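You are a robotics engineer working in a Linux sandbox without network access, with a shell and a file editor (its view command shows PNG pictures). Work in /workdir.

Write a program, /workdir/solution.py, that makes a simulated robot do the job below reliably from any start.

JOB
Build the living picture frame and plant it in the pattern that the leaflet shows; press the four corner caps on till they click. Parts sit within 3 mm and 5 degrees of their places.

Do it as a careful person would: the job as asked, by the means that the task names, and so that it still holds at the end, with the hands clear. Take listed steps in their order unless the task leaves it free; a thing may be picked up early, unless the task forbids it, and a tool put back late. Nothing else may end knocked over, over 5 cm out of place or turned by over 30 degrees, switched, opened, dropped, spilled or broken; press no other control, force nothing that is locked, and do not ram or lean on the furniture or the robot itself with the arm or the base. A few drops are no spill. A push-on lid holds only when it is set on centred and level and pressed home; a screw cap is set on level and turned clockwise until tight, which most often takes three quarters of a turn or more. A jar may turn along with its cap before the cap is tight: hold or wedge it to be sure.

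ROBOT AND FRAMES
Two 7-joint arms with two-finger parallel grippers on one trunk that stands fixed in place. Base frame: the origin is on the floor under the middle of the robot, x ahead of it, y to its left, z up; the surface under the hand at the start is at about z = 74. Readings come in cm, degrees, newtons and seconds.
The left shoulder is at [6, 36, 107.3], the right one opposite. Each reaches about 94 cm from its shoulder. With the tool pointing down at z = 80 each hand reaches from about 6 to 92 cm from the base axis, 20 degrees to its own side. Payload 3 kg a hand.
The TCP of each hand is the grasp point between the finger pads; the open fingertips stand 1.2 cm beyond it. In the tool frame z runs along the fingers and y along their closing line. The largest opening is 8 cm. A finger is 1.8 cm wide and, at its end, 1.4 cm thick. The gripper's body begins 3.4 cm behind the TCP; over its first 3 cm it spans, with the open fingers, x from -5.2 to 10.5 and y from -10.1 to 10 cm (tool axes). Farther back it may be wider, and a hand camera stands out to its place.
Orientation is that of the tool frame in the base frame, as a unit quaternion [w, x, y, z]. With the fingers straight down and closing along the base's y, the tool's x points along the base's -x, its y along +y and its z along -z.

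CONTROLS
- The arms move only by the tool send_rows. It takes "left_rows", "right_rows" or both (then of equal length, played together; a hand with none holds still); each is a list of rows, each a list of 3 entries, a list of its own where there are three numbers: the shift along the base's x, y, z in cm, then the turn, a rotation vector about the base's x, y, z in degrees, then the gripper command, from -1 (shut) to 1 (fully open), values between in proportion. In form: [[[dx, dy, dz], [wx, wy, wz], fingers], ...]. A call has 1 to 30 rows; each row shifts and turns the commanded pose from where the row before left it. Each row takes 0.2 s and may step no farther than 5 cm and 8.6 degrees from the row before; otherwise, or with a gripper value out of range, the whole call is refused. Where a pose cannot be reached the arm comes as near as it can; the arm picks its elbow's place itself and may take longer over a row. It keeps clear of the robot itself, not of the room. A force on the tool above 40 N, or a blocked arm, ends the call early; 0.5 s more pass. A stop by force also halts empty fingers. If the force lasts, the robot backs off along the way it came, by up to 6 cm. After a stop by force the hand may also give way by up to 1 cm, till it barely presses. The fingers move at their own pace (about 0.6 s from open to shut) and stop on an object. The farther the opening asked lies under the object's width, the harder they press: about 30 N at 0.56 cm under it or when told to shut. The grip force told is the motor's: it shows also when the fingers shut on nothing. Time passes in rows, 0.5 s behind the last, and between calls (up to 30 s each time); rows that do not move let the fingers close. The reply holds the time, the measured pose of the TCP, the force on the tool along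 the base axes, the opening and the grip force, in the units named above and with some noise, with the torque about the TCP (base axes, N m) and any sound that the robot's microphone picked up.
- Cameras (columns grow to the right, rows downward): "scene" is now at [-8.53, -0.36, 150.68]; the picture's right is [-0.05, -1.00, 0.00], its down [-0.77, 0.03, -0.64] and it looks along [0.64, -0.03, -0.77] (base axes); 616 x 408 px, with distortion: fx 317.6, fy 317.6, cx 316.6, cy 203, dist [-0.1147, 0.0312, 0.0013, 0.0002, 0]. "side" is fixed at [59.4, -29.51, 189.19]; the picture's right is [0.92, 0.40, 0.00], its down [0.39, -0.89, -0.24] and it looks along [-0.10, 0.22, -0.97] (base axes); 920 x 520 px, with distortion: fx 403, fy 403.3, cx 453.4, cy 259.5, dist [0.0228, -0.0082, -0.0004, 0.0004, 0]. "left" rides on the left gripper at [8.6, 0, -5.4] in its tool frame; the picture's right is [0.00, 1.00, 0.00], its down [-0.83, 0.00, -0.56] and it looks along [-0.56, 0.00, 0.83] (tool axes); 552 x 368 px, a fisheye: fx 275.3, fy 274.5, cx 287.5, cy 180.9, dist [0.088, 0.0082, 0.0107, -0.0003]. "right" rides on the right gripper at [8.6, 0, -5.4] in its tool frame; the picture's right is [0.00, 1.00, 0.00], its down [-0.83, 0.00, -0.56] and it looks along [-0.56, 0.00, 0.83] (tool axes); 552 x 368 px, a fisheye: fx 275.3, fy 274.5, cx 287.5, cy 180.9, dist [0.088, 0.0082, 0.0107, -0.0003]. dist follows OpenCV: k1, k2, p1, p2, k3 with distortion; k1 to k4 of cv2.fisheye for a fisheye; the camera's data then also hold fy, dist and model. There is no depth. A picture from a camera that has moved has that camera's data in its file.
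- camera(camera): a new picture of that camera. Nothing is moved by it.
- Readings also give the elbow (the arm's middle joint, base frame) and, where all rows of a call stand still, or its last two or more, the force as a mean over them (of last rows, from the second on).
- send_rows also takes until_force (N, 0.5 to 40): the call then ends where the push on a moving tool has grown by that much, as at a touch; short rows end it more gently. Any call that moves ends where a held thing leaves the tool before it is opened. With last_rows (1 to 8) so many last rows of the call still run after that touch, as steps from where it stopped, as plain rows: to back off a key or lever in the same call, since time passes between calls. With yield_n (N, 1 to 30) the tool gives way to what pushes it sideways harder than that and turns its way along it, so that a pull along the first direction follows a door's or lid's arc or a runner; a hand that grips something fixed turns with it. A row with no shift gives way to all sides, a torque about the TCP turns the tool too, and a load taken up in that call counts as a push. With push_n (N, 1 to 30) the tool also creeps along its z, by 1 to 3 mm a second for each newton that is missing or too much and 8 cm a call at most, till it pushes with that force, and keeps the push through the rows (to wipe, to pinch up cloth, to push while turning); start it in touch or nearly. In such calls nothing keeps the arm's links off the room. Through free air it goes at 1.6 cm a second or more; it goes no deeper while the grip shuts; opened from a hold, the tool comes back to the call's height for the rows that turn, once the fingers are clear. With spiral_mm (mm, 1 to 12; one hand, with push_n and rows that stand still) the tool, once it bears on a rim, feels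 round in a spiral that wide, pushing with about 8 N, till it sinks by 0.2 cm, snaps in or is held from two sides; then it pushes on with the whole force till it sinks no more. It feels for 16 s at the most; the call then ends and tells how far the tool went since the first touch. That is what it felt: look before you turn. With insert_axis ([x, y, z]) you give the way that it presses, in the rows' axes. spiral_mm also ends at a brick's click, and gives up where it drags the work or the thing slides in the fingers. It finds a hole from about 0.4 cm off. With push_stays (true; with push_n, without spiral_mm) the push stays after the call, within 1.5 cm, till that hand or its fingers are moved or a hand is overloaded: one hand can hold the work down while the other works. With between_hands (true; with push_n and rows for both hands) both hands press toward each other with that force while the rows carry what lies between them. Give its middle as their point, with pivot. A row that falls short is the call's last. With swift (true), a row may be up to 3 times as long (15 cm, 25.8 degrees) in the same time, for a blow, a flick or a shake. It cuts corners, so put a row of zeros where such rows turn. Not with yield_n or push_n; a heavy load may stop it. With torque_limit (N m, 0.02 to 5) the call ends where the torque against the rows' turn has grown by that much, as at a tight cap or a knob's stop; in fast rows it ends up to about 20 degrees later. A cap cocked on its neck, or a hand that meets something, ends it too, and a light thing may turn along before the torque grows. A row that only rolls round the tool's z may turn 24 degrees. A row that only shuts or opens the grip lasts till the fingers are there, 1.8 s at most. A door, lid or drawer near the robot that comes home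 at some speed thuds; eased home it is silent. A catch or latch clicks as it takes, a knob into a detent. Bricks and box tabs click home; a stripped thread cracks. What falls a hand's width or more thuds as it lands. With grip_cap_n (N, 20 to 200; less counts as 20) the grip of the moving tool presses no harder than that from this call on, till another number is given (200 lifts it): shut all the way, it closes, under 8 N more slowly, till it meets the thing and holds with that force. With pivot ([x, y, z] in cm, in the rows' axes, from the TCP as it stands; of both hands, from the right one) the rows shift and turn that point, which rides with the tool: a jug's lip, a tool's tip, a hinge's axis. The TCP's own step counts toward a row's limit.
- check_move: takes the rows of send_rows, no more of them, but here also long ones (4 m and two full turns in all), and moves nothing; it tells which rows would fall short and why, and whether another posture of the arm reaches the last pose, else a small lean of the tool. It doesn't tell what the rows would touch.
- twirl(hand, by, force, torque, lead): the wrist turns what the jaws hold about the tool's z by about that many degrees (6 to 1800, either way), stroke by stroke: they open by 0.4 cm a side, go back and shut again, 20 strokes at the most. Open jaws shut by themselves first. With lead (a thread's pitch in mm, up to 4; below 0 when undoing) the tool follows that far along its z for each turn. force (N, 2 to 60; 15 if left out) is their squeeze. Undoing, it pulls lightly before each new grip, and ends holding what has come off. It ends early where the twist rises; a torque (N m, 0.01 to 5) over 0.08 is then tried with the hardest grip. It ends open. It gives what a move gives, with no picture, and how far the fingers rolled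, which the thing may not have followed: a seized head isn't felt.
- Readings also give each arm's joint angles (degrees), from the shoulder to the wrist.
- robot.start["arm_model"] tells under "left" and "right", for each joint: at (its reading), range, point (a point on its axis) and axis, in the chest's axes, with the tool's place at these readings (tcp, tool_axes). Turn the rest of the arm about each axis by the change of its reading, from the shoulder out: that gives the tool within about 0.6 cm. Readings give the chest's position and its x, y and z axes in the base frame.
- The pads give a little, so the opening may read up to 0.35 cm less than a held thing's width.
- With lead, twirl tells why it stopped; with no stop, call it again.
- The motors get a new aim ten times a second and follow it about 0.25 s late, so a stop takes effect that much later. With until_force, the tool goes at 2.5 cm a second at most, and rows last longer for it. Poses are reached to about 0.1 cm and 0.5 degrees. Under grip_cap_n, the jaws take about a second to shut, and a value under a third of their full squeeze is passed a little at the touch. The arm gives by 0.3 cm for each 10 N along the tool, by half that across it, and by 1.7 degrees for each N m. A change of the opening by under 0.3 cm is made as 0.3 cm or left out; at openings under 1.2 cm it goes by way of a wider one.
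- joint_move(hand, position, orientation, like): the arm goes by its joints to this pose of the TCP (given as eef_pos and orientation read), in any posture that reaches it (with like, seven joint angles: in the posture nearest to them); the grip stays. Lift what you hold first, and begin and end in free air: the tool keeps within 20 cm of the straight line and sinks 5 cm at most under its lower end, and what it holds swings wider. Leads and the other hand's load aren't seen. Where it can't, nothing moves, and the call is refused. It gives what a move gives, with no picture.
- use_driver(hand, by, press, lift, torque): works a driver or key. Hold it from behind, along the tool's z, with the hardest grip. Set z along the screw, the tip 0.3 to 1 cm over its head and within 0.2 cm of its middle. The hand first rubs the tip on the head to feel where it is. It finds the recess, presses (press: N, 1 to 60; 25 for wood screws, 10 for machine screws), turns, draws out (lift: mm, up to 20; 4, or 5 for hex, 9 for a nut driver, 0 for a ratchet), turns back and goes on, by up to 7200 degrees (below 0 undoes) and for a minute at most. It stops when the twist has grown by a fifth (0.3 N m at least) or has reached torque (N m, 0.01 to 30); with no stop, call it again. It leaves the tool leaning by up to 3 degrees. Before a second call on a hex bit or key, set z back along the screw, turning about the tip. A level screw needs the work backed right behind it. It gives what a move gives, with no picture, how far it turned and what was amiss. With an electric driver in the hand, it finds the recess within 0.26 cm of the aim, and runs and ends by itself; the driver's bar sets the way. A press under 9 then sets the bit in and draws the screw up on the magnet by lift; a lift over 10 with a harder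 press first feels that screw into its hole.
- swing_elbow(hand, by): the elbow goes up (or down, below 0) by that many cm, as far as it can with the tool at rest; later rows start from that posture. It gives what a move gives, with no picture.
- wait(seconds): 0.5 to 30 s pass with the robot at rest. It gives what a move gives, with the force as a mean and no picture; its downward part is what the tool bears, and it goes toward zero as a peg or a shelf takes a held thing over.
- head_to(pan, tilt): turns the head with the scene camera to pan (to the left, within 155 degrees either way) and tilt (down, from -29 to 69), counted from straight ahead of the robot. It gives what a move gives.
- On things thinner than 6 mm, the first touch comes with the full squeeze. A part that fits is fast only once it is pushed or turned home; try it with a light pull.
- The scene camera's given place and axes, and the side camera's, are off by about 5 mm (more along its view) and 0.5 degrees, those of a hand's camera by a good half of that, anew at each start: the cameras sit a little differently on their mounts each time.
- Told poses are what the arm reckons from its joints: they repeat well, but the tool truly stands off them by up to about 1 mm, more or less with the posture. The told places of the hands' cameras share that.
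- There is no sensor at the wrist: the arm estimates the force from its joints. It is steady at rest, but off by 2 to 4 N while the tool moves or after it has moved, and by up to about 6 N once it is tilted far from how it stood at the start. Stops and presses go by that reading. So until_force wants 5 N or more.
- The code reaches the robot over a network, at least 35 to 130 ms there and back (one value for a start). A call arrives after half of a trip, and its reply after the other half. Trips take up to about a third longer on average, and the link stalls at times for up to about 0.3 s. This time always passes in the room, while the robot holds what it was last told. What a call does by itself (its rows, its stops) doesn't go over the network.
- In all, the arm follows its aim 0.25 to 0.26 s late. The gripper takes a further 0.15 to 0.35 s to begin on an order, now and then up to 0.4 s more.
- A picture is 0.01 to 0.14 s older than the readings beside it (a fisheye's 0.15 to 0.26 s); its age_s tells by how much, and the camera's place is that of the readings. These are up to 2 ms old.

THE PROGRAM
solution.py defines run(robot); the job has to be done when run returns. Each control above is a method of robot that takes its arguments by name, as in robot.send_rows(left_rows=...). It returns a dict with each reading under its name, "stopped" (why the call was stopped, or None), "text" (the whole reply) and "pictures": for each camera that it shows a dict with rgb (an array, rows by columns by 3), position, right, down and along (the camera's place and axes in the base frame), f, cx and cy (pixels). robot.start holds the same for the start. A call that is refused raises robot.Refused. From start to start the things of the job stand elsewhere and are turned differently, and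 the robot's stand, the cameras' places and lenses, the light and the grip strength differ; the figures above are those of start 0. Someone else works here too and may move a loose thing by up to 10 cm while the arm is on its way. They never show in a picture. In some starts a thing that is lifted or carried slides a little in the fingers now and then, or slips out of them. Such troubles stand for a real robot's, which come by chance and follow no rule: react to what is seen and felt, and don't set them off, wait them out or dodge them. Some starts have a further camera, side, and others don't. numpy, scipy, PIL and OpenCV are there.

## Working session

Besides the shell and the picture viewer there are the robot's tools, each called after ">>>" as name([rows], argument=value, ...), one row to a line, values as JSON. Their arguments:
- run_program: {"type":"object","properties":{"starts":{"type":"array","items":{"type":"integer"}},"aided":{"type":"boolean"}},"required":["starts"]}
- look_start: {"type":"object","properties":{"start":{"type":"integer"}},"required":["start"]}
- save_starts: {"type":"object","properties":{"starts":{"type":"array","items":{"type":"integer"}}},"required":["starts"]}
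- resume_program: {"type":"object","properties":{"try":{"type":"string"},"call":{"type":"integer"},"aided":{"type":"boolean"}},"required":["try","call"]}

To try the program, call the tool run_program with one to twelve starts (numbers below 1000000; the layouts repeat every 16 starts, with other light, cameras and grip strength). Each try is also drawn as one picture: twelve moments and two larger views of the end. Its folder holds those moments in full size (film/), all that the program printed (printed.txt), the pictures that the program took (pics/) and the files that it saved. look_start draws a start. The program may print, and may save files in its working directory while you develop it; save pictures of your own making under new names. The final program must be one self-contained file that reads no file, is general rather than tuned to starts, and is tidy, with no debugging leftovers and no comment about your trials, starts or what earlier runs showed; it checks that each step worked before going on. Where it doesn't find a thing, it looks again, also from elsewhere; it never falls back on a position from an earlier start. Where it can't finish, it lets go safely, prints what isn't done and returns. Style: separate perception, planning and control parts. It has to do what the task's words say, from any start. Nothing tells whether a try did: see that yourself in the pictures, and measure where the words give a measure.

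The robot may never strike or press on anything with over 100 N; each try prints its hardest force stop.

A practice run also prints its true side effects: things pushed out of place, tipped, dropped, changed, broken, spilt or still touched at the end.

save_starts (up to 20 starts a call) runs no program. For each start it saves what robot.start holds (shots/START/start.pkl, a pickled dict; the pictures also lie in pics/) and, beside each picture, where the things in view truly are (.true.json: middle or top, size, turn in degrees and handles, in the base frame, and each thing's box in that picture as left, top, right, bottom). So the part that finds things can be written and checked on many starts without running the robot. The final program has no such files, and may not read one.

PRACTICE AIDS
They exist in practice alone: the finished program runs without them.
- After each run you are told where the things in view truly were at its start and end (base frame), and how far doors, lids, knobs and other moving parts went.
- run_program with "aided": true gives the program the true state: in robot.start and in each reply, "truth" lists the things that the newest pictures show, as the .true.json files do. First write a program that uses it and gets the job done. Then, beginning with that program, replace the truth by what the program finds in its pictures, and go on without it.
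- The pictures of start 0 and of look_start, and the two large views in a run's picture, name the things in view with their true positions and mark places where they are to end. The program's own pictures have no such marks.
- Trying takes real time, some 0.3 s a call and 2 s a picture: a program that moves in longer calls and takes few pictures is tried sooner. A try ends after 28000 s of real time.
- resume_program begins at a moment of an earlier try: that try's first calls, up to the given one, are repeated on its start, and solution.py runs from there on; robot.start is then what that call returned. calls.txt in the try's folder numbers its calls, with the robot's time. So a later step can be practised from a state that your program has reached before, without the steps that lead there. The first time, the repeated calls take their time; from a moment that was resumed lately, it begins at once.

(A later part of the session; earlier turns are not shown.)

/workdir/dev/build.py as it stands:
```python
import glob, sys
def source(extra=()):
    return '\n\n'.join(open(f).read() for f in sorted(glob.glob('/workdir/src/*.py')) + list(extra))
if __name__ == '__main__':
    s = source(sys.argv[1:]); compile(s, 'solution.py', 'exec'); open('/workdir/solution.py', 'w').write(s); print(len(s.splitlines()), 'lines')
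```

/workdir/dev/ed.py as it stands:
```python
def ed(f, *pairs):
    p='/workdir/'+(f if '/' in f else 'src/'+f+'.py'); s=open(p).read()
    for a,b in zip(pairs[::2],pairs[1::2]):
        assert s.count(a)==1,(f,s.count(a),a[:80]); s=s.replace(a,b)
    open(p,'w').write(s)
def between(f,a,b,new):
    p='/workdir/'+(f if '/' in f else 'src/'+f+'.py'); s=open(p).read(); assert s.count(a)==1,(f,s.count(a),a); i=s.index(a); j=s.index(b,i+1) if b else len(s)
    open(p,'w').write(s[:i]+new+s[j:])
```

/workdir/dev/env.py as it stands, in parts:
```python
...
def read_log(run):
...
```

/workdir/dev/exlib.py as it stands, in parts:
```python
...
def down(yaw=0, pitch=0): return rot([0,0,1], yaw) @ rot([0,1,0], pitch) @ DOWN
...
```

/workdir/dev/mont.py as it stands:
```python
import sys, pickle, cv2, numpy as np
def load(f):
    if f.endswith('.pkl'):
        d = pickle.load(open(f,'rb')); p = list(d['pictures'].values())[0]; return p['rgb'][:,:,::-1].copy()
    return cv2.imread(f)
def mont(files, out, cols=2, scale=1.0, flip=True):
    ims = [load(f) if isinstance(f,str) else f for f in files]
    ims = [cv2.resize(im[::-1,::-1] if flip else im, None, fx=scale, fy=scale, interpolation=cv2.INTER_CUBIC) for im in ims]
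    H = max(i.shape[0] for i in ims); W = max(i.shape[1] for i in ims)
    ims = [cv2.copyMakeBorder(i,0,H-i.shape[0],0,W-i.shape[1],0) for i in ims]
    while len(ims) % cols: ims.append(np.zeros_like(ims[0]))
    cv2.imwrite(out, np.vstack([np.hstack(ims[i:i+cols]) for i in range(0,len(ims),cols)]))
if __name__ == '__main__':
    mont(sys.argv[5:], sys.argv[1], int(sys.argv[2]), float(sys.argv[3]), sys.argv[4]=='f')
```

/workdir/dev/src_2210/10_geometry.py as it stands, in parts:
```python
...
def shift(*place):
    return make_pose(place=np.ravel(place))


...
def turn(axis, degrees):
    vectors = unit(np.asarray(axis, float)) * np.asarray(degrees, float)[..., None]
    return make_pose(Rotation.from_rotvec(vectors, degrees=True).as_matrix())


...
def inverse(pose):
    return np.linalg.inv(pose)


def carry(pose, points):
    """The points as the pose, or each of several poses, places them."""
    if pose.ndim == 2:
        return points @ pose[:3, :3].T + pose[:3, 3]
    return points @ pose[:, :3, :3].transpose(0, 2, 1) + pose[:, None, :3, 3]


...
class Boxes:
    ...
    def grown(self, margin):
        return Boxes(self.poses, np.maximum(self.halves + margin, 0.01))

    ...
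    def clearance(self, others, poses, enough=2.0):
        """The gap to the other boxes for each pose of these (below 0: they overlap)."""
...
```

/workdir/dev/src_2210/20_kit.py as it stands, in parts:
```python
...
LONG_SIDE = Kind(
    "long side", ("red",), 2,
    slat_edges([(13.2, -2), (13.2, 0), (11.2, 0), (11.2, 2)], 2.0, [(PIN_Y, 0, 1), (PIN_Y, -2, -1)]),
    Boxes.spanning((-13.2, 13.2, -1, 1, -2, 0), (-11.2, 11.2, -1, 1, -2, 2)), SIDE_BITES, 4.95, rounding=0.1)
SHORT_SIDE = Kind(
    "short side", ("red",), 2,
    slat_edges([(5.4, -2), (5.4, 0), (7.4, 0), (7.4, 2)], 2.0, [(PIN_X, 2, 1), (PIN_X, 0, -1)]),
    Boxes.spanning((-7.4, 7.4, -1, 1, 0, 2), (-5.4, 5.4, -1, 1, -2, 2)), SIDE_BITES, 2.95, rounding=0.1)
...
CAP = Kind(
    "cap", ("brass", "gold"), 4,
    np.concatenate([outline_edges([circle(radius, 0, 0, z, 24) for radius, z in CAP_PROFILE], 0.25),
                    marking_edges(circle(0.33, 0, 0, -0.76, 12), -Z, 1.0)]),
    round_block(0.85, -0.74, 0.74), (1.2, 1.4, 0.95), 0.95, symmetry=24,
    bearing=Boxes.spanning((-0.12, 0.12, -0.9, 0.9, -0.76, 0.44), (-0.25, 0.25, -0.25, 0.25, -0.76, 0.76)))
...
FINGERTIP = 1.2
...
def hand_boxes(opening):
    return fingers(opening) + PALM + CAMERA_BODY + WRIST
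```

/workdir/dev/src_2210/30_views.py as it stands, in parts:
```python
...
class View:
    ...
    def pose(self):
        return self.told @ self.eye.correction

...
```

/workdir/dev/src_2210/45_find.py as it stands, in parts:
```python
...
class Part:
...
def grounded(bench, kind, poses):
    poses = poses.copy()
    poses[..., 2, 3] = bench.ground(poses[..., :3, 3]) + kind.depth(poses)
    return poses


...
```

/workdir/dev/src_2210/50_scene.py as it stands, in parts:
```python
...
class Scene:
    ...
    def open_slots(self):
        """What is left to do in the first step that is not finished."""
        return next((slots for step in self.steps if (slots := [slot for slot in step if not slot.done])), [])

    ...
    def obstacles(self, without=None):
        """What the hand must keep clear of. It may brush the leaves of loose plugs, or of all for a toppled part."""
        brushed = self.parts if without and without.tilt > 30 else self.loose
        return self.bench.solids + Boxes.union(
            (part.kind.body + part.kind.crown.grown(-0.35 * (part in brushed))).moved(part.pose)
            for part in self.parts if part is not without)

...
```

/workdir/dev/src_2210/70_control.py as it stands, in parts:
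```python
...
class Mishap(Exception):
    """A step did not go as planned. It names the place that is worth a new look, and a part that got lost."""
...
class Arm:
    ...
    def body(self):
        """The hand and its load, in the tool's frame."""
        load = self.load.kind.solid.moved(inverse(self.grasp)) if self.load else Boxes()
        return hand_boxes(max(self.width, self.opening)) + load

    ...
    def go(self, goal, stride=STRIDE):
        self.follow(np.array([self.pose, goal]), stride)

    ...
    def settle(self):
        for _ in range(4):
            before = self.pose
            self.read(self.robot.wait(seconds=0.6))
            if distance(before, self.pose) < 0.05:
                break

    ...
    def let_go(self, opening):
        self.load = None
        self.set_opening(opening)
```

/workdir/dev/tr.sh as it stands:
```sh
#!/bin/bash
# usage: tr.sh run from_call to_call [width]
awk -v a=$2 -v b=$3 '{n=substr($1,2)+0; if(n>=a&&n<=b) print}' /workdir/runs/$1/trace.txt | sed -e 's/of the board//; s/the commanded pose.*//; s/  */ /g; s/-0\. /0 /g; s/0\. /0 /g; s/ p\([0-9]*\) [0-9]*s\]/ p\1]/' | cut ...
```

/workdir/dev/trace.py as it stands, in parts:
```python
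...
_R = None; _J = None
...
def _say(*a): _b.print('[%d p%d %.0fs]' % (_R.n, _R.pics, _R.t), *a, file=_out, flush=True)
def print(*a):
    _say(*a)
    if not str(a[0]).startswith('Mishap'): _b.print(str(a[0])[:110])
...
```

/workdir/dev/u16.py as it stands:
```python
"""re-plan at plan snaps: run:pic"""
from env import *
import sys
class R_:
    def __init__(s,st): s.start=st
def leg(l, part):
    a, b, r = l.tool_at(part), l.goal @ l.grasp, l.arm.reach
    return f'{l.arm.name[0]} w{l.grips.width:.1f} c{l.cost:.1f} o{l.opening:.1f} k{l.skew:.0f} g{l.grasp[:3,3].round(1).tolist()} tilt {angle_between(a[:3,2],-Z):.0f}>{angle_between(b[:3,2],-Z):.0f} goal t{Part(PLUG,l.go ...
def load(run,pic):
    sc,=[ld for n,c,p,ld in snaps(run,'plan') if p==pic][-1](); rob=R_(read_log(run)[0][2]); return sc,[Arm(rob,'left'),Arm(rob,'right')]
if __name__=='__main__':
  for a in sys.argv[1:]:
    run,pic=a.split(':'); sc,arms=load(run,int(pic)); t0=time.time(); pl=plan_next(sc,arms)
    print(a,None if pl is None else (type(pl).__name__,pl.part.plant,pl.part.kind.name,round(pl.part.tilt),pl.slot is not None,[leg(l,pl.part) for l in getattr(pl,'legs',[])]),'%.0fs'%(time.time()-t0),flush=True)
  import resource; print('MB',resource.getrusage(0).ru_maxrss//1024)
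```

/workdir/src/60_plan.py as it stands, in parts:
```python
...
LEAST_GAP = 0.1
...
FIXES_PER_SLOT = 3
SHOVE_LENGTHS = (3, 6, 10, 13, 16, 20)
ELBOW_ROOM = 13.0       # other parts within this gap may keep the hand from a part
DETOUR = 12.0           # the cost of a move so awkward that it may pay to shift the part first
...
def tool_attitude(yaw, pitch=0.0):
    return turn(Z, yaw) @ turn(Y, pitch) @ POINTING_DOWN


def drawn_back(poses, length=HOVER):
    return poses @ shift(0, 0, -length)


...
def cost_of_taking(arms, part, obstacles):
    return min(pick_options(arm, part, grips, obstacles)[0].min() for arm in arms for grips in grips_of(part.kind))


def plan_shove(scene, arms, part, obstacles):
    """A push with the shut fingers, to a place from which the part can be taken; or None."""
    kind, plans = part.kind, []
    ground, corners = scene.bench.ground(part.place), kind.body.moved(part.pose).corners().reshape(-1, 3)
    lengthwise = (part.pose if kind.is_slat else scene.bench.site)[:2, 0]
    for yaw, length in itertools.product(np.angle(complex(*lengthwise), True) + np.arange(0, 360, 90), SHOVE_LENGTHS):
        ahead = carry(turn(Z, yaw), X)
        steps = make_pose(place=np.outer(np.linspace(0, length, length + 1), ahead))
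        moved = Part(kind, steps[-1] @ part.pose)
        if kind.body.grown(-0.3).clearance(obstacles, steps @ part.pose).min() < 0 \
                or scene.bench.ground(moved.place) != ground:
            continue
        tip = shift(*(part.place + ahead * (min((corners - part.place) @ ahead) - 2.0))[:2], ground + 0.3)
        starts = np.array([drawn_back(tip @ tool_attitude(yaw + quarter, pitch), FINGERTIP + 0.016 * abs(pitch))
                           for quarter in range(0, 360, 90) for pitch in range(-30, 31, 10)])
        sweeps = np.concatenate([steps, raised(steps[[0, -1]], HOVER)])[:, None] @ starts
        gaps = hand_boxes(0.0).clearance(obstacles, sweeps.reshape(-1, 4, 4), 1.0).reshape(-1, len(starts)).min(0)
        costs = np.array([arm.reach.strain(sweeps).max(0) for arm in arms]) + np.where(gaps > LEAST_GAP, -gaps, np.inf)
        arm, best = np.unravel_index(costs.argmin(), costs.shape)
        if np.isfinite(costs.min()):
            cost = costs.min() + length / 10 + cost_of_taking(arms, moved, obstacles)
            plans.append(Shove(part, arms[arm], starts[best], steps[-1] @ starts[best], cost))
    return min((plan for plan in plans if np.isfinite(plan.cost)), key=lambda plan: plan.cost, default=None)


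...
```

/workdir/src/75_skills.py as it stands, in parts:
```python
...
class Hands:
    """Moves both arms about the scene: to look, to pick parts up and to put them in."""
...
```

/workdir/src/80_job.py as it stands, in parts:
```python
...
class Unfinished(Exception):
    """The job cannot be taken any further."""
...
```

```bash
cd /workdir; cat > dev/ex15.py <<'E'
# the first long side is dropped over the board's far edge; the run ends when the sides are in
_plan1 = plan_next
def plan_next(scene, arms):
    if scene.open_slots[0].kind is CAP or _R.t > 1300: raise Unfinished('enough')
    return _plan1(scene, arms)
_hover = Hands.hover_over; _once = [True]
def _hover2(self, arm, goal):
    v = _hover(self, arm, goal)
    if _once[0] and arm.load.kind is LONG_SIDE and carry(inverse(self.bench.board), goal[:3, 3])[0] > 5:
        _once[0] = False; rng = np.random.default_rng(int(abs(_R.start['left_eef_pos'][0]) * 1000))
        dx, dy = rng.uniform(.9, 1.9), rng.uniform(-2, 2); arm.go(shift(dx, dy, 0) @ arm.pose); part = arm.load
        arm.let_go(4.5); arm.settle(); _say('INJECT', dx, dy)
        raise Mishap('dropped on purpose', part.place, part)
    return v
Hands.hover_over = _hover2
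E
python3 dev/build.py dev/trace.py dev/ex15.py; python3 dev/lint.py x
```

```text
2885 lines
unknown attrs set()
unused set()
unused local seat_cap {'slot'}
```

>>> run_program(starts=[368,371,372,375,376,377,378,382], aided=true)

```text
start 368: the program ran to its end; ended at 922 s after 478 calls; force stops 0; side effects: none; picture: runs/052_start368/film.png
truly, at the start (base frame, cm): long frame side middle [55.0, -24.0, 76.9], turned 0.0 degrees; short frame side middle [75.6, -44.7, 76.9], turned 178.0 degrees; long frame side middle [55.0, -29.5, 76.9], turned 0.0 degrees; short frame side middle [61.5, -40.2, 76.9], turned 0.0 degrees; long divider middle [41.5, -4.5, 76.8], turned -90.0 degrees; short divider middle [44.5, -36.0, 76.6], turned 0.0 degrees; short divider middle [44.5, -40.5, 76.6], turned 0.0 degrees; short divider middle [44.5, -45.0, 76.6], turned 0.0 degrees; purple echeveria plug middle [56.4, 15.6, 77.8], turned 93.0 degrees; blue echeveria plug middle [41.2, 38.5, 77.8], turned 105.0 degrees; golden sedum plug middle [65.8, 14.0, 77.9], turned 136.0 degrees; houseleek plug middle [46.5, 17.4, 77.8], turned -90.0 degrees; houseleek plug middle [48.9, 36.6, 77.8], turned 134.0 degrees; golden sedum plug middle [46.5, 26.2, 77.9], turned -90.0 degrees; blue echeveria plug middle [67.9, 25.2, 77.8], turned -173.0 degrees; purple echeveria plug middle [70.2, 35.8, 77.8], turned 38.0 degrees
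truly, at the end (base frame, cm): long frame side middle [63.2, -4.3, 78.1], turned 91.0 degrees; short frame side middle [56.8, -16.6, 78.1], turned -179.0 degrees; long frame side middle [50.3, -4.4, 78.1], turned 91.0 degrees; short frame side middle [56.6, 7.8, 78.1], turned 1.0 degrees; long divider middle [41.5, -4.5, 76.8], turned -90.0 degrees; short divider middle [44.5, -36.0, 76.6], turned 0.0 degrees; short divider middle [44.5, -40.5, 76.6], turned 0.0 degrees; short divider middle [44.5, -45.0, 76.6], turned 0.0 degrees; purple echeveria plug middle [54.8, 20.7, 77.8], turned 78.0 degrees; blue echeveria plug middle [41.2, 38.5, 77.8], turned 105.0 degrees; golden sedum plug middle [54.7, 28.6, 77.9], turned 167.0 degrees; houseleek plug middle [46.5, 17.4, 77.8], turned -90.0 degrees; houseleek plug middle [48.9, 36.6, 77.8], turned 134.0 degrees; golden sedum plug middle [46.5, 26.2, 77.9], turned -90.0 degrees; blue echeveria plug middle [67.9, 25.2, 77.8], turned -173.0 degrees; purple echeveria plug middle [70.2, 35.8, 77.8], turned 38.0 degrees
Stopped, because enough. Not in place: cap at x 6.4, y 12.2 of the board; cap at x 6.4, y -12.2 of the board;

start 371: the program ran to its end; ended at 1341 s after 632 calls; force stops 0; side effects: none; picture: runs/052_start371/film.png
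truly, at the start (base frame, cm): long frame side middle [53.7, -17.2, 76.9], turned 6.0 degrees; short frame side middle [64.4, -32.0, 76.9], turned 171.0 degrees; long frame side middle [55.0, -24.5, 76.9], turned 0.0 degrees; short frame side middle [76.5, -47.4, 75.0], turned -178.0 degrees; long divider middle [41.5, 0.5, 76.8], turned -90.0 degrees; short divider middle [44.5, -31.0, 76.6], turned 0.0 degrees; short divider middle [44.5, -35.5, 76.6], turned 0.0 degrees; short divider middle [44.5, -40.0, 76.6], turned 0.0 degrees; purple echeveria plug middle [68.6, 43.0, 77.8], turned 173.0 degrees; blue echeveria plug middle [48.9, 42.6, 77.8], turned -99.0 degrees; golden sedum plug middle [62.1, 30.7, 77.9], turned 57.0 degrees; houseleek plug middle [39.5, 41.8, 77.8], turned 44.0 degrees; houseleek plug middle [72.8, 30.7, 77.8], turned 152.0 degrees; golden sedum plug middle [46.5, 31.2, 77.9], turned -90.0 degrees; blue echeveria plug middle [65.9, 19.2, 77.8], turned -156.0 degrees; purple echeveria plug middle [58.7, 47.8, 77.4], turned -109.0 degrees
truly, at the end (base frame, cm): long frame side middle [63.5, 0.7, 78.1], turned 90.0 degrees; short frame side middle [57.0, 12.8, 78.1], turned -179.0 degrees; long frame side middle [50.7, 0.6, 78.1], turned 90.0 degrees; short frame side middle [68.9, -52.5, 75.0], turned -173.0 degrees; long divider middle [41.5, 0.5, 76.8], turned -90.0 degrees; short divider middle [44.5, -31.0, 76.6], turned 0.0 degrees; short divider middle [44.5, -35.5, 76.6], turned 0.0 degrees; short divider middle [44.5, -40.0, 76.6], turned 0.0 degrees; purple echeveria plug middle [68.6, 43.0, 77.8], turned 173.0 degrees; blue echeveria plug middle [48.9, 42.6, 77.8], turned -99.0 degrees; golden sedum plug middle [62.1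, 30.7, 77.9], turned 57.0 degrees; houseleek plug middle [39.5, 41.8, 77.8], turned 44.0 degrees; houseleek plug middle [72.8, 30.7, 77.8], turned 152.0 degrees; golden sedum plug middle [46.5, 31.2, 77.9], turned -90.0 degrees; blue echeveria plug middle [48.9, 19.7, 77.8], turned 160.0 degrees; purple echeveria plug middle [58.7, 47.8, 77.4], turned -109.0 degrees
Stopped, because enough. Not in place: short side at x 0.0, y -12.3 of the board; cap at x 6.4, y 12.2 of the

start 372: the program ran to its end; ended at 776 s after 399 calls; force stops 0; side effects: none; picture: runs/052_start372/film.png
truly, at the start (base frame, cm): long frame side middle [55.0, -14.0, 76.9], turned 0.0 degrees; short frame side middle [61.3, -27.2, 76.9], turned -21.0 degrees; long frame side middle [55.0, -19.5, 76.9], turned 0.0 degrees; short frame side middle [61.1, -39.4, 76.9], turned 3.0 degrees; long divider middle [41.5, 5.5, 76.8], turned -90.0 degrees; short divider middle [44.5, -26.0, 76.6], turned 0.0 degrees; short divider middle [44.5, -30.5, 76.6], turned 0.0 degrees; short divider middle [44.5, -35.0, 76.6], turned 0.0 degrees; purple echeveria plug middle [59.4, 27.6, 77.8], turned 109.0 degrees; blue echeveria plug middle [73.4, 33.7, 77.8], turned 155.0 degrees; golden sedum plug middle [65.5, 36.2, 77.9], turned -90.0 degrees; houseleek plug middle [54.5, 52.3, 77.4], turned -151.0 degrees; houseleek plug middle [57.5, 43.6, 77.8], turned -58.0 degrees; golden sedum plug middle [66.0, 25.6, 77.9], turned 180.0 degrees; blue echeveria plug middle [56.0, 36.2, 77.8], turned -90.0 degrees; purple echeveria plug middle [72.9, 48.2, 77.8], turned 107.0 degrees
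truly, at the end (base frame, cm): long frame side middle [63.5, 5.3, 78.1], turned 90.0 degrees; short frame side middle [57.0, -6.9, 78.1], turned 0.0 degrees; long frame side middle [50.6, 5.3, 78.1], turned -90.0 degrees; short frame side middle [57.0, 17.6, 78.1], turned 0.0 degrees; long divider middle [41.5, 5.5, 76.8], turned -90.0 degrees; short divider middle [44.5, -26.0, 76.6], turned 0.0 degrees; short divider middle [44.5, -30.5, 76.6], turned 0.0 degrees; short divider middle [44.5, -35.0, 76.6], turned 0.0 degrees; purple echeveria plug middle [59.4, 27.6, 77.8], turned 109.0 degrees; blue echeveria plug middle [73.4, 33.7, 77.8], turned 155.0 degrees; golden sedum plug middle [65.5, 36.2, 77.9], turned -90.0 degrees; houseleek plug middle [54.5, 52.3, 77.4], turned -151.0 degrees; houseleek plug middle [57.5, 43.6, 77.8], turned -58.0 degrees; golden sedum plug middle [48.8, 24.6, 77.9], turned 165.0 degrees; blue echeveria plug middle [56.0, 36.2, 77.8], turned -90.0 degrees; purple echeveria plug middle [72.9, 48.2, 77.8], turned 107.0 degrees
Stopped, because enough. Not in place: cap at x 6.4, y 12.2 of the board; cap at x 6.4, y -12.2 of the board;

start 375: the program ran to its end; ended at 681 s after 372 calls; force stops 0; side effects: none; picture: runs/052_start375/film.png
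truly, at the start (base frame, cm): long frame side middle [65.0, -29.0, 76.9], turned 0.0 degrees; short frame side middle [71.5, -40.0, 76.9], turned 0.0 degrees; long frame side middle [65.0, -34.5, 76.9], turned 0.0 degrees; short frame side middle [71.5, -45.2, 76.9], turned 0.0 degrees; long divider middle [51.5, -9.5, 76.8], turned -90.0 degrees; short divider middle [54.5, -41.0, 76.6], turned 0.0 degrees; short divider middle [54.5, -45.5, 76.6], turned 0.0 degrees; short divider middle [54.5, -50.0, 76.6], turned 0.0 degrees; purple echeveria plug middle [78.0, 34.0, 77.8], turned -4.0 degrees; blue echeveria plug middle [50.4, 31.7, 77.8], turned -173.0 degrees; golden sedum plug middle [82.1, 24.8, 77.9], turned 81.0 degrees; houseleek plug middle [67.5, 10.3, 77.8], turned 102.0 degrees; houseleek plug middle [69.9, 29.9, 77.8], turned -5.0 degrees; golden sedum plug middle [56.5, 21.2, 77.9], turned -90.0 degrees; blue echeveria plug middle [59.1, 33.2, 77.8], turned -142.0 degrees; purple echeveria plug middle [75.8, 11.2, 77.8], turned 47.0 degrees
truly, at the end (base frame, cm): long frame side middle [73.5, -9.6, 78.1], turned 90.0 degrees; short frame side middle [67.0, 2.7, 78.1], turned 0.0 degrees; long frame side middle [60.6, -9.6, 78.1], turned 90.0 degrees; short frame side middle [67.1, -21.8, 78.1], turned 0.0 degrees; long divider middle [51.5, -9.5, 76.8], turned -90.0 degrees; short divider middle [54.5, -41.0, 76.6], turned 0.0 degrees; short divider middle [54.5, -45.5, 76.6], turned 0.0 degrees; short divider middle [54.5, -50.0, 76.6], turned 0.0 degrees; purple echeveria plug middle [78.0, 34.0, 77.8], turned -4.0 degrees; blue echeveria plug middle [50.4, 31.7, 77.8], turned -173.0 degrees; golden sedum plug middle [82.1, 24.8,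 77.9], turned 81.0 degrees; houseleek plug middle [67.5, 10.3, 77.8], turned 102.0 degrees; houseleek plug middle [69.9, 29.9, 77.8], turned -5.0 degrees; golden sedum plug middle [56.5, 21.2, 77.9], turned -90.0 degrees; blue echeveria plug middle [59.1, 33.2, 77.8], turned -142.0 degrees; purple echeveria plug middle [56.9, 11.3, 77.8], turned 62.0 degrees
Stopped, because enough. Not in place: cap at x 6.4, y 12.2 of the board; cap at x 6.4, y -12.2 of the board;

start 376: the program ran to its end; ended at 635 s after 344 calls; force stops 0; side effects: none; picture: runs/052_start376/film.png
truly, at the start (base frame, cm): long frame side middle [60.0, -19.0, 76.9], turned 0.0 degrees; short frame side middle [79.9, -32.3, 76.9], turned -107.0 degrees; long frame side middle [60.0, -24.5, 76.9], turned 0.0 degrees; short frame side middle [66.5, -35.2, 76.9], turned 0.0 degrees; long divider middle [46.5, 0.5, 76.8], turned -90.0 degrees; short divider middle [49.5, -31.0, 76.6], turned 0.0 degrees; short divider middle [49.5, -35.5, 76.6], turned 0.0 degrees; short divider middle [49.5, -40.0, 76.6], turned 0.0 degrees; purple echeveria plug middle [44.8, 45.3, 77.8], turned -52.0 degrees; blue echeveria plug middle [53.7, 42.4, 77.8], turned 34.0 degrees; golden sedum plug middle [72.3, 28.2, 77.9], turned -76.0 degrees; houseleek plug middle [64.3, 22.1, 77.8], turned -157.0 degrees; houseleek plug middle [65.8, 28.9, 77.8], turned -87.0 degrees; golden sedum plug middle [51.5, 31.2, 77.9], turned -90.0 degrees; blue echeveria plug middle [79.4, 32.2, 77.8], turned -153.0 degrees; purple echeveria plug middle [72.6, 41.0, 77.8], turned 156.0 degrees
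truly, at the end (base frame, cm): long frame side middle [68.4, 0.6, 78.1], turned 91.0 degrees; short frame side middle [62.1, -11.7, 78.1], turned -179.0 degrees; long frame side middle [55.5, 0.4, 78.1], turned 91.0 degrees; short frame side middle [61.9, 12.8, 78.1], turned 1.0 degrees; long divider middle [46.5, 0.5, 76.8], turned -90.0 degrees; short divider middle [49.5, -31.0, 76.6], turned 0.0 degrees; short divider middle [49.5, -35.5, 76.6], turned 0.0 degrees; short divider middle [49.5, -40.0, 76.6], turned 0.0 degrees; purple echeveria plug middle [44.8, 45.3, 77.8], turned -52.0 degrees; blue echeveria plug middle [53.7, 42.4, 77.8], turned 34.0 degrees; golden sedum plug middle [72.3, 28.2, 77.9], turned -76.0 degrees; houseleek plug middle [53.6, 21.4, 77.8], turned -112.0 degrees; houseleek plug middle [65.8, 28.9, 77.8], turned -87.0 degrees; golden sedum plug middle [51.5, 31.2, 77.9], turned -90.0 degrees; blue echeveria plug middle [79.4, 32.2, 77.8], turned -153.0 degrees; purple echeveria plug middle [72.6, 41.0, 77.8], turned 156.0 degrees
Stopped, because enough. Not in place: cap at x 6.4, y 12.2 of the board; cap at x 6.4, y -12.2 of the board;

start 377: the program ran to its end; ended at 1336 s after 601 calls; force stops 0; side effects: none; picture: runs/052_start377/film.png
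truly, at the start (base frame, cm): long frame side middle [70.0, -19.0, 76.9], turned 0.0 degrees; short frame side middle [76.5, -30.0, 76.9], turned 0.0 degrees; long frame side middle [70.0, -24.5, 76.9], turned 0.0 degrees; short frame side middle [81.6, -45.2, 76.8], turned -120.0 degrees; long divider middle [56.5, 0.5, 76.8], turned -90.0 degrees; short divider middle [59.5, -31.0, 76.6], turned 0.0 degrees; short divider middle [59.5, -35.5, 76.6], turned 0.0 degrees; short divider middle [59.5, -40.0, 76.6], turned 0.0 degrees; purple echeveria plug middle [76.1, 21.4, 77.8], turned -153.0 degrees; blue echeveria plug middle [61.8, 44.2, 77.8], turned -93.0 degrees; golden sedum plug middle [83.3, 32.5, 77.9], turned -89.0 degrees; houseleek plug middle [61.5, 22.4, 77.8], turned -90.0 degrees; houseleek plug middle [53.6, 41.7, 77.8], turned -4.0 degrees; golden sedum plug middle [73.2, 37.8, 77.9], turned -37.0 degrees; blue echeveria plug middle [90.1, 40.5, 77.8], turned -153.0 degrees; purple echeveria plug middle [73.8, 47.7, 77.3], turned 83.0 degrees
truly, at the end (base frame, cm): long frame side middle [78.7, 0.6, 78.1], turned 90.0 degrees; short frame side middle [76.5, -30.0, 76.9], turned 0.0 degrees; long frame side middle [83.9, 2.0, 75.9], turned 92.0 degrees; short frame side middle [81.6, -45.2, 76.8], turned -120.0 degrees; long divider middle [56.5, 0.5, 76.8], turned -90.0 degrees; short divider middle [59.5, -31.0, 76.6], turned 0.0 degrees; short divider middle [59.5, -35.5, 76.6], turned 0.0 degrees; short divider middle [59.5, -40.0, 76.6], turned 0.0 degrees; purple echeveria plug middle [69.8, 19.5, 77.8], turned -93.0 degrees; blue echeveria plug middle [61.8, 44.2, 77.8], turned -93.0 degrees; golden sedum plug middle [83.3,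 32.5, 77.9], turned -89.0 degrees; houseleek plug middle [61.5, 22.4, 77.8], turned -90.0 degrees; houseleek plug middle [53.6, 41.7, 77.8], turned -4.0 degrees; golden sedum plug middle [73.2, 37.8, 77.9], turned -37.0 degrees; blue echeveria plug middle [90.1, 40.5, 77.8], turned -153.0 degrees; purple echeveria plug middle [73.8, 47.7, 77.3], turned 83.0 degrees
Stopped, because enough. Not in place: long side at x -6.5, y 0.0 of the board; short side at x 0.0, y 12.3 of

start 378: the program ran to its end; ended at 795 s after 443 calls; force stops 0; side effects: none; picture: runs/052_start378/film.png
truly, at the start (base frame, cm): long frame side middle [50.0, -29.0, 76.9], turned 0.0 degrees; short frame side middle [56.5, -40.0, 76.9], turned 0.0 degrees; long frame side middle [50.0, -34.5, 76.9], turned 0.0 degrees; short frame side middle [67.9, -45.7, 76.9], turned -96.0 degrees; long divider middle [36.5, -9.5, 76.8], turned -90.0 degrees; short divider middle [39.5, -41.0, 76.6], turned 0.0 degrees; short divider middle [39.5, -45.5, 76.6], turned 0.0 degrees; short divider middle [39.5, -50.0, 76.6], turned 0.0 degrees; purple echeveria plug middle [34.2, 31.8, 77.8], turned 128.0 degrees; blue echeveria plug middle [41.5, 30.0, 77.8], turned -90.0 degrees; golden sedum plug middle [57.0, 19.8, 77.9], turned 85.0 degrees; houseleek plug middle [57.6, 12.2, 77.8], turned -162.0 degrees; houseleek plug middle [69.6, 30.9, 77.8], turned -97.0 degrees; golden sedum plug middle [52.7, 29.0, 77.9], turned -2.0 degrees; blue echeveria plug middle [70.5, 20.3, 77.8], turned 60.0 degrees; purple echeveria plug middle [63.4, 35.0, 77.8], turned -93.0 degrees
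truly, at the end (base frame, cm): long frame side middle [58.4, -9.5, 78.1], turned 90.0 degrees; short frame side middle [51.9, 2.8, 78.1], turned 0.0 degrees; long frame side middle [45.5, -9.5, 78.1], turned 90.0 degrees; short frame side middle [52.0, -21.8, 78.1], turned -180.0 degrees; long divider middle [36.5, -9.5, 76.8], turned -90.0 degrees; short divider middle [39.5, -41.0, 76.6], turned 0.0 degrees; short divider middle [39.5, -45.5, 76.6], turned 0.0 degrees; short divider middle [39.5, -50.0, 76.6], turned 0.0 degrees; purple echeveria plug middle [34.2, 31.8, 77.8], turned 128.0 degrees; blue echeveria plug middle [41.5, 30.0, 77.8], turned -90.0 degrees; golden sedum plug middle [57.0, 19.8, 77.9], turned 85.0 degrees; houseleek plug middle [57.6, 12.2, 77.8], turned -162.0 degrees; houseleek plug middle [69.6, 30.9, 77.8], turned -97.0 degrees; golden sedum plug middle [52.7, 29.0, 77.9], turned -2.0 degrees; blue echeveria plug middle [70.5, 20.3, 77.8], turned 60.0 degrees; purple echeveria plug middle [63.4, 35.0, 77.8], turned -93.0 degrees
Stopped, because enough. Not in place: cap at x 6.4, y 12.2 of the board; cap at x 6.4, y -12.2 of the board;

start 382: the program ran to its end; ended at 888 s after 438 calls; force stops 0; side effects: none; picture: runs/052_start382/film.png
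truly, at the start (base frame, cm): long frame side middle [65.0, -19.0, 76.9], turned 0.0 degrees; short frame side middle [65.5, -47.8, 75.0], turned -171.0 degrees; long frame side middle [65.0, -24.5, 76.9], turned 0.0 degrees; short frame side middle [68.2, -34.5, 76.9], turned -90.0 degrees; long divider middle [51.5, 0.5, 76.8], turned -90.0 degrees; short divider middle [54.5, -31.0, 76.6], turned 0.0 degrees; short divider middle [54.5, -35.5, 76.6], turned 0.0 degrees; short divider middle [54.5, -40.0, 76.6], turned 0.0 degrees; purple echeveria plug middle [67.6, 27.5, 77.8], turned 139.0 degrees; blue echeveria plug middle [75.8, 29.7, 77.8], turned -154.0 degrees; golden sedum plug middle [73.9, 19.4, 77.9], turned 120.0 degrees; houseleek plug middle [73.5, 40.5, 77.8], turned 166.0 degrees; houseleek plug middle [85.0, 27.1, 77.8], turned 126.0 degrees; golden sedum plug middle [49.9, 47.0, 77.6], turned -117.0 degrees; blue echeveria plug middle [83.6, 35.3, 77.8], turned 28.0 degrees; purple echeveria plug middle [80.9, 46.5, 77.6], turned 137.0 degrees
truly, at the end (base frame, cm): long frame side middle [73.6, 0.5, 78.1], turned 90.0 degrees; short frame side middle [67.2, -11.7, 78.1], turned -180.0 degrees; long frame side middle [60.7, 0.5, 78.1], turned 90.0 degrees; short frame side middle [67.1, 12.8, 78.1], turned -180.0 degrees; long divider middle [51.5, 0.5, 76.8], turned -90.0 degrees; short divider middle [54.5, -31.0, 76.6], turned 0.0 degrees; short divider middle [54.5, -35.5, 76.6], turned 0.0 degrees; short divider middle [54.5, -40.0, 76.6], turned 0.0 degrees; purple echeveria plug middle [67.6, 27.5, 77.8], turned 139.0 degrees; blue echeveria plug middle [75.8, 29.7, 77.8], turned -154.0 degrees; golden sedum plug middle [73.9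, 19.4, 77.9], turned 120.0 degrees; houseleek plug middle [73.5, 40.5, 77.8], turned 166.0 degrees; houseleek plug middle [85.0, 27.1, 77.8], turned 126.0 degrees; golden sedum plug middle [49.9, 47.0, 77.6], turned -117.0 degrees; blue echeveria plug middle [83.6, 35.3, 77.8], turned 28.0 degrees; purple echeveria plug middle [80.9, 46.5, 77.6], turned 137.0 degrees
Stopped, because enough. Not in place: cap at x 6.4, y 12.2 of the board; cap at x 6.4, y -12.2 of the board;
```

```bash
cd /workdir; for s in 371 377; do echo == $s; dev/tr.sh 052_start$s 80 700 200 | grep -E "PLAN|RESORT|Mishap|INJECT|!!|hold|search" | sed 's/missing.*//' | cut -c1-190 | head -48; done; for s in 368 372 375 376 378 382; do echo $s $(grep -E "RESORT|Mishap" runs/052_start$s/trace.txt | sed -e 's/^\[[^]]*\]//' -e 's/ r c.*//; s/ l c.*//' | cut -c1-70 | tr '\n' ';'); done
```

```text
== 371
[84 p22] hold 1.98
[95 p24] INJECT 1.302284363915419 -1.8172107412847587
[95 p24] Mishap: dropped on purpose.
[109 p28] search 1.9s dropped [] new ['long side [67.2, -1.3, 76.0] t90'] 
[109 p28] PLAN 1.2s long side [53.7, -17.1, 77.0] t0 -> long side at x 6.5, y 0.0 r c0.8 o4.2 k0 g[6.3, -0.0, 0.9] yaw 6>90 tilt 0>0
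[117 p29] hold 1.98
[141 p33] PLAN 33.8s None
[155 p37] search 2.1s dropped [] new ['long side [67.3, -1.3, 75.9] t90'] 
[168 p41] search 1.3s dropped [] new [] 
[168 p41] PLAN 37.1s None
[168 p41] RESORT blue plug [65.8, 19.2, 76.4] t0 -> None l c0.6 o6.7 k0 g[0.0, 0.0, 1.8] yaw 24>-21 tilt 0>0
[178 p43] hold 4.51
[201 p48] search 2.4s dropped [] new ['blue plug [48.8, 19.7, 76.4] t0'] 
[201 p48] PLAN 34.1s None
[201 p48] RESORT long side [67.3, -1.3, 75.9] t90 -> None Shove [ -0.7 -16. 0 ]
[222 p52] search 3.2s dropped [] new ['long side [66.6, -16.8, 75.9] t90'] 
[222 p52] PLAN 9.8s long side [66.6, -16.8, 75.9] t90 -> long side at x -6.5, y 0.0 r c10.7 o6.2 k0 g[-7.7, 0.5, 0.0] yaw 88>180 tilt 0>45 l c0.0 o4.2 k0 g[4.9, -0.0, 0.9] yaw -92>-90 tilt 9
[230 p53] hold 3.96
[244 p55] hold 1.98
[274 p59] PLAN 0.9s short side [64.4, -31.9, 77.0] t0 -> short side at x 0.0, y 12.3 r c0.1 o4.2 k0 g[-0.0, 0.0, 0.9] yaw -9>0 tilt 0>0
[287 p60] hold 1.97
[313 p64] PLAN 4.6s short side [76.5, -47.4, 75.0] t90 -> short side at x 0.0, y -12.3 r c13.7 o6.2 k0 g[-4.2, 1.3, 0.0] yaw 2>180 tilt 0>45 l c0.0 o4.2 k0 g[3.5, -0.0, 0.9] yaw -178>0 tilt 
[318 p65] Mishap: the fingers met something on their way to the short side.
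[333 p69] search 1.9s dropped ['short side [76.5, -47.4, 75.0] t90'] new ['short side [68.9, -52.5, 75.0] t90'] 
[333 p69] PLAN 8.9s None
[346 p73] search 1.9s dropped [] new ['short side [68.9, -52.5, 75.0] t90'] 
[360 p77] search 1.5s dropped [] new [] 
[360 p77] PLAN 9.3s None
[360 p77] RESORT cap [59.4, -45.8, 74.8] t0 -> None r c1.8 o4.0 k0 g[-0.2, -0.2, 0.8] yaw -81>24 tilt 0>0
[369 p78] hold 1.66
[397 p83] search 2.5s dropped [] new ['cap [48.8, -20.3, 75.7] t0'] 
[397 p83] PLAN 9.1s None
[397 p83] RESORT cap [59.7, -39.5, 75.7] t0 -> None r c1.3 o4.0 k0 g[-0.0, 0.0, 0.8] yaw 2>2 tilt 0>0
[405 p84] hold 1.71
[428 p89] search 2.3s dropped [] new ['cap [62.9, -32.4, 75.7] t0'] 
[428 p89] PLAN 8.8s None
[442 p93] search 1.8s dropped [] new ['short side [68.9, -52.5, 75.0] t90'] 
[457 p97] search 1.5s dropped [] new [] 
[457 p97] PLAN 8.4s None
[470 p101] search 1.5s dropped [] new ['short side [68.9, -52.5, 75.0] t90'] 
[484 p105] search 1.2s dropped [] new [] 
[484 p105] PLAN 7.3s None
[498 p109] search 1.4s dropped [] new ['short side [68.9, -52.5, 75.0] t90'] 
[512 p113] search 1.6s dropped [] new [] 
[512 p113] PLAN 8.6s None
[525 p117] search 1.7s dropped [] new ['short side [68.9, -52.5, 75.0] t90'] 
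[540 p121] search 1.6s dropped [] new [] 
[540 p121] PLAN 8.8s None
== 377
[87 p22] hold 1.97
[90 p22] !! [] stopped in row 4 (right hand): the held thing left the tool; 
[90 p22] Mishap: the long side slipped out of the fingers.
[103 p26] search 2.8s dropped [] new ['long side [68.6, -23.4, 76.9] t0'] 
[103 p26] PLAN 2.2s long side [68.6, -23.4, 76.9] t0 -> long side at x 6.5, y 0.0 r c3.4 o3.3 k0 g[8.6, -0.0, 0.9] yaw 4>90 tilt 10>10
[111 p27] hold 1.97
[123 p29] INJECT 1.8471218241208458 1.3173911658486022
[123 p29] Mishap: dropped on purpose.
[138 p33] search 2.2s dropped [] new ['long side [84.0, 1.9, 76.0] t90'] 
[138 p33] PLAN 1.5s long side [70.0, -19.0, 76.9] t0 -> long side at x 6.5, y 0.0 r c2.5 o4.2 k0 g[-7.9, 0.0, 0.9] yaw -0>90 tilt 10>10
[147 p34] hold 1.97
[172 p38] PLAN 15.2s None
[187 p42] search 2.1s dropped [] new ['long side [84.0, 1.9, 76.0] t90'] 
[200 p46] search 1.3s dropped [] new [] 
[200 p46] PLAN 14.3s None
[200 p46] RESORT purple plug [76.1, 21.4, 76.5] t0 -> None l c0.7 o6.7 k0 g[0.0, -0.0, 1.8] yaw -63>-3 tilt 0>0
[211 p48] hold 4.49
[236 p53] search 3.0s dropped [] new ['purple plug [69.9, 19.5, 76.4] t0'] 
[236 p53] PLAN 13.7s None
[249 p57] search 2.1s dropped [] new ['long side [84.0, 1.9, 76.0] t90'] 
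[262 p61] search 1.3s dropped [] new [] 
[262 p61] PLAN 14.3s None
[276 p65] search 2.1s dropped [] new ['long side [84.0, 1.9, 76.0] t90'] 
[289 p69] search 1.0s dropped [] new [] 
[289 p69] PLAN 13.4s None
[302 p73] search 1.9s dropped [] new ['long side [84.0, 1.9, 76.0] t90'] 
[316 p77] search 1.3s dropped [] new [] 
[316 p77] PLAN 14.4s None
[332 p81] search 2.0s dropped [] new ['long side [84.0, 1.9, 76.0] t90'] 
[344 p85] search 1.2s dropped [] new [] 
[344 p85] PLAN 13.1s None
[357 p89] search 2.3s dropped [] new ['long side [84.0, 1.9, 76.0] t90'] 
[369 p93] search 1.2s dropped [] new [] 
[369 p93] PLAN 13.2s None
[381 p97] search 2.0s dropped [] new ['long side [84.0, 1.9, 76.0] t90'] 
[393 p101] search 1.3s dropped [] new [] 
[393 p101] PLAN 13.6s None
[405 p105] search 2.1s dropped [] new ['long side [84.0, 1.9, 76.0] t90'] 
[418 p109] search 1.0s dropped [] new [] 
[418 p109] PLAN 13.0s None
[431 p113] search 1.9s dropped [] new ['long side [84.0, 1.9, 76.0] t90'] 
[445 p117] search 1.1s dropped [] new [] 
[445 p117] PLAN 13.7s None
[458 p121] search 1.9s dropped [] new ['long side [84.0, 1.9, 76.0] t90'] 
[470 p125] search 1.2s dropped [] new [] 
[470 p125] PLAN 11.6s None
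[482 p129] search 1.6s dropped [] new ['long side [84.0, 1.9, 76.0] t90'] 
[496 p133] search 0.9s dropped [] new [] 
368 Mishap: dropped on purpose.; RESORT gold plug [65.8, 14.1, 76.4] t0 -> None; RESORT cap [73.0, -29.6, 75.7] t0 -> None; RESORT gold plug [54.8, 22.7, 76.4] t0 -> None; RESORT purple plug [56.4, 15.6, 76.4] t0 -> None; RESORT long side [67.5, -4.8, 75.9] t90 -> None Shove [ -0.8 -13. ;
372 Mishap: dropped on purpose.; RESORT long side [68.0, 3.9, 75.9] t90 -> None Shove [0. 6. 0.]; RESORT gold plug [65.9, 25.6, 76.4] t0 -> None; RESORT long side [68.1, 9.1, 75.9] t90 -> None Shove [ -0.1 -20. 0; Mishap: the right arm did not get through: stopped in row 5 (right ha;
375 Mishap: dropped on purpose.; RESORT purple plug [75.8, 11.2, 76.4] t0 -> None; RESORT long side [79.3, -10.0, 75.9] t90 -> None Shove [-0.9 16. 0.; Mishap: the long side slipped out of the fingers.;
376 Mishap: dropped on purpose.; RESORT green plug [64.3, 22.1, 76.4] t0 -> None; RESORT long side [72.2, -1.7, 75.9] t90 -> None Shove [ -0.3 -10. ;
378 Mishap: dropped on purpose.; RESORT long side [63.0, -10.7, 76.8] t90 -> None Shove [-0.3 -3. 0.;
382 Mishap: dropped on purpose.; RESORT cap [78.2, -14.6, 75.7] t0 -> None; RESORT long side [78.2, 0.3, 75.9] t90 -> None Shove [-0. -6. 0.]; Mishap: the fingers did not close on the long side.; RESORT long side [80.1, -4.8, 76.0] t90 -> None Shove [ 0.1 -6. 0. ; RESORT long side [80.1, -10.1, 75.9] t90 -> None Shove [ 0.1 -6. 0.;
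```

```bash
cd /workdir; grep -h "did not get" runs/052_start372/trace.txt | cut -c1-200; n=$(grep -h "did not get" runs/052_start372/trace.txt | head -1 | sed 's/^\[ *\([0-9]*\).*/\1/'); dev/tr.sh 052_start372 $((n-14)) $((n+3)) 220; cd dev; python3 - <<E
from env import *
L=read_log('/workdir/runs/052_start372')
for n in range($n-3,$n+3):
    name,kw,r=L[n]
    if 'right_eef_pos' not in r: continue
    rows=kw.get('right_rows')
    print(n,name,len(rows) if rows else '', np.round(r['right_eef_pos'],1), r['right_joint angles'], r['right_elbow'], r['right_ft_force'], r.get('stopped'), rows and np.round(np.sum([x[0]+x[1] for x in rows],0),1))
E
cat > q2.py <<'E'
from u16 import *
sc,arms=load('052_start371',89)
part=[p for p in sc.loose if p.kind is SHORT_SIDE][0]; obs=sc.obstacles(part); print(part.pose[:3].round(2), sc.bench.mat, sc.bench.site[:3,3])
for dy in (1,2,3,4,5): 
    p=Part(SHORT_SIDE,shift(0,dy,0)@part.pose); print(dy,cost_of_taking(arms,p,obs),SHORT_SIDE.body.grown(-.3).clearance(obs,p.pose[None]))
E
python3 q2.py
```

```text
[271 p59 583s] Mishap: the right arm did not get through: stopped in row 5 (right hand): the arm was blocked; the commanded pose is now the measured one.
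[260 p58] held [-0.02 0 -0.03 0.03 0.2 -0.09] sup 0.97
[261 p58] elbow left 29.6 29.5
[264 p59] track True [ 0.1 0.01 -0.08 -0.09 -0.1 0.12] sup 0.95
[269 p59] hold 1.98
[271 p59] !! [] stopped in row 5 (right hand): the arm was blocked; 
[271 p59] Mishap: the right arm did not get through: stopped in row 5 (right hand): the arm was blocked; 
[273 p59] elbow right 70.2 47.8
[274 p59] elbow right 47.8 34.1
268 send_rows  [59.2 -0.4 96.5] [-35.3, 41.1, 67.9, 121.7, 11.3, 22.2, -169.7] [29.31, -43.1, 129.09] [1.8, -0.7, -3.4] None None
269 wait  [59.2 -0.4 96.5] [-35.3, 41.0, 67.9, 121.7, 11.3, 22.2, -169.7] [29.31, -43.1, 129.09] [1.7, -0.7, -3.1] None None
270 send_rows 1 [59.2 -0.4 96.5] [-35.3, 41.0, 67.9, 121.7, 11.3, 22.2, -169.7] [29.31, -43.1, 129.09] [1.8, -0.7, -2.3] None [0. 0. 0. 0. 0. 0.]
271 send_rows 6 [59.  -2.1 98.7] [-38.9, 35.9, 70.2, 122.9, 18.7, 25.5, -174.2] [27.01, -43.01, 131.28] [1.4, -0.9, -1.3] stopped in row 5 (right hand): the arm was blocked; the commanded pose is now the measured one [ 0.  -4.6  4.6 -0.  -0.   0. ]
272 send_rows 1 [59.  -2.  98.7] [-38.9, 35.8, 70.2, 122.9, 18.6, 25.5, -174.1] [27.01, -43.01, 131.28] [0.6, -0.4, -1.0] None [0. 0. 0. 0. 0. 0.]
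273 swing_elbow  [59.  -2.1 98.7] [-18.6, 20.6, 47.8, 120.1, 48.3, 34.7, -193.3] [23.4, -35.4, 134.92] [2.4, -2.6, -3.1] None None
[[  0.99   0.     0.11  68.9 ]
 [  0.11   0.    -0.99 -52.51]
 [ -0.     1.     0.    75.03]] [-21.12  34.88 -44.88  44.88] [57.01  0.55 76.15]
1 inf [0.29]
2 10.611822151134096 [0.29]
3 6.661682146681825 [0.29]
4 3.932097312508259 [0.29]
5 2.129395648656966 [0.29]
```

```bash
cd /workdir/dev; python3 - <<'E'
from ed import *
ed('60_plan','''        tip = shift(*(part.place + ahead * (min((corners - part.place) @ ahead) - 2.0))[:2], ground + 0.3)
        starts = np.array([drawn_back(tip @ tool_attitude(yaw + quarter, pitch), FINGERTIP + 0.016 * abs(pitch))
                           for quarter in range(0, 360, 90) for pitch in range(-30, 31, 10)])
''','''        back = part.place + ahead * min((corners - part.place) @ ahead)
        starts = np.array([drawn_back(shift(*(back - ahead * gap)[:2], ground + 0.3) @ tool_attitude(yaw + turned, pitch),
                                      FINGERTIP + 0.016 * abs(pitch))
                           for turned, gap in SHOVE_STANCES for pitch in range(-35, 36, 5)])
        starts = starts[hand_boxes(0.0).clearance(part.boxes, starts) > LEAST_GAP]
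''','''SHOVE_LENGTHS = (3, 6, 10, 13, 16, 20)
''','''SHOVE_LENGTHS = (3, 5, 8, 12, 16, 20)
# For a push: how the hand is turned from its direction, and how far behind the part the fingertips come down.
SHOVE_STANCES = [(90, 1.9), (-90, 1.9), *itertools.product((0, 180), (1.2, 1.8))]
''')
E
cat > q2.py <<'E'
from u16 import *
sc,arms=load('052_start371',89)
part=[p for p in sc.loose if p.kind is SHORT_SIDE][0]; obs=sc.obstacles(part); p0=part.pose
for roll in (0,-90):
  for dy in (0,-1,-2,-3):
    part.pose=grounded(sc.bench,SHORT_SIDE,shift(0,dy,0)@p0@turn(X,roll)); t0=time.time()
    pl=plan_shove(sc,arms,part,obs); print(roll,dy,round(part.tilt),'%.1f'%cost_of_taking(arms,part,obs),pl and (pl.arm.name,pl.start[:3,0].round(2),pl.start[:3,2].round(2),(pl.end-pl.start)[:3,3],round(pl.cost,1)),'%.1fs'%(time.time()-t0))
E
python3 q2.py
```

```text
0 0 90 inf None 4.9s
0 -1 90 inf None 3.3s
0 -2 90 inf None 1.4s
0 -3 90 inf None 1.3s
-90 0 0 inf None 2.0s
-90 -1 0 inf None 1.8s
-90 -2 0 inf None 1.8s
-90 -3 0 inf None 1.2s
```

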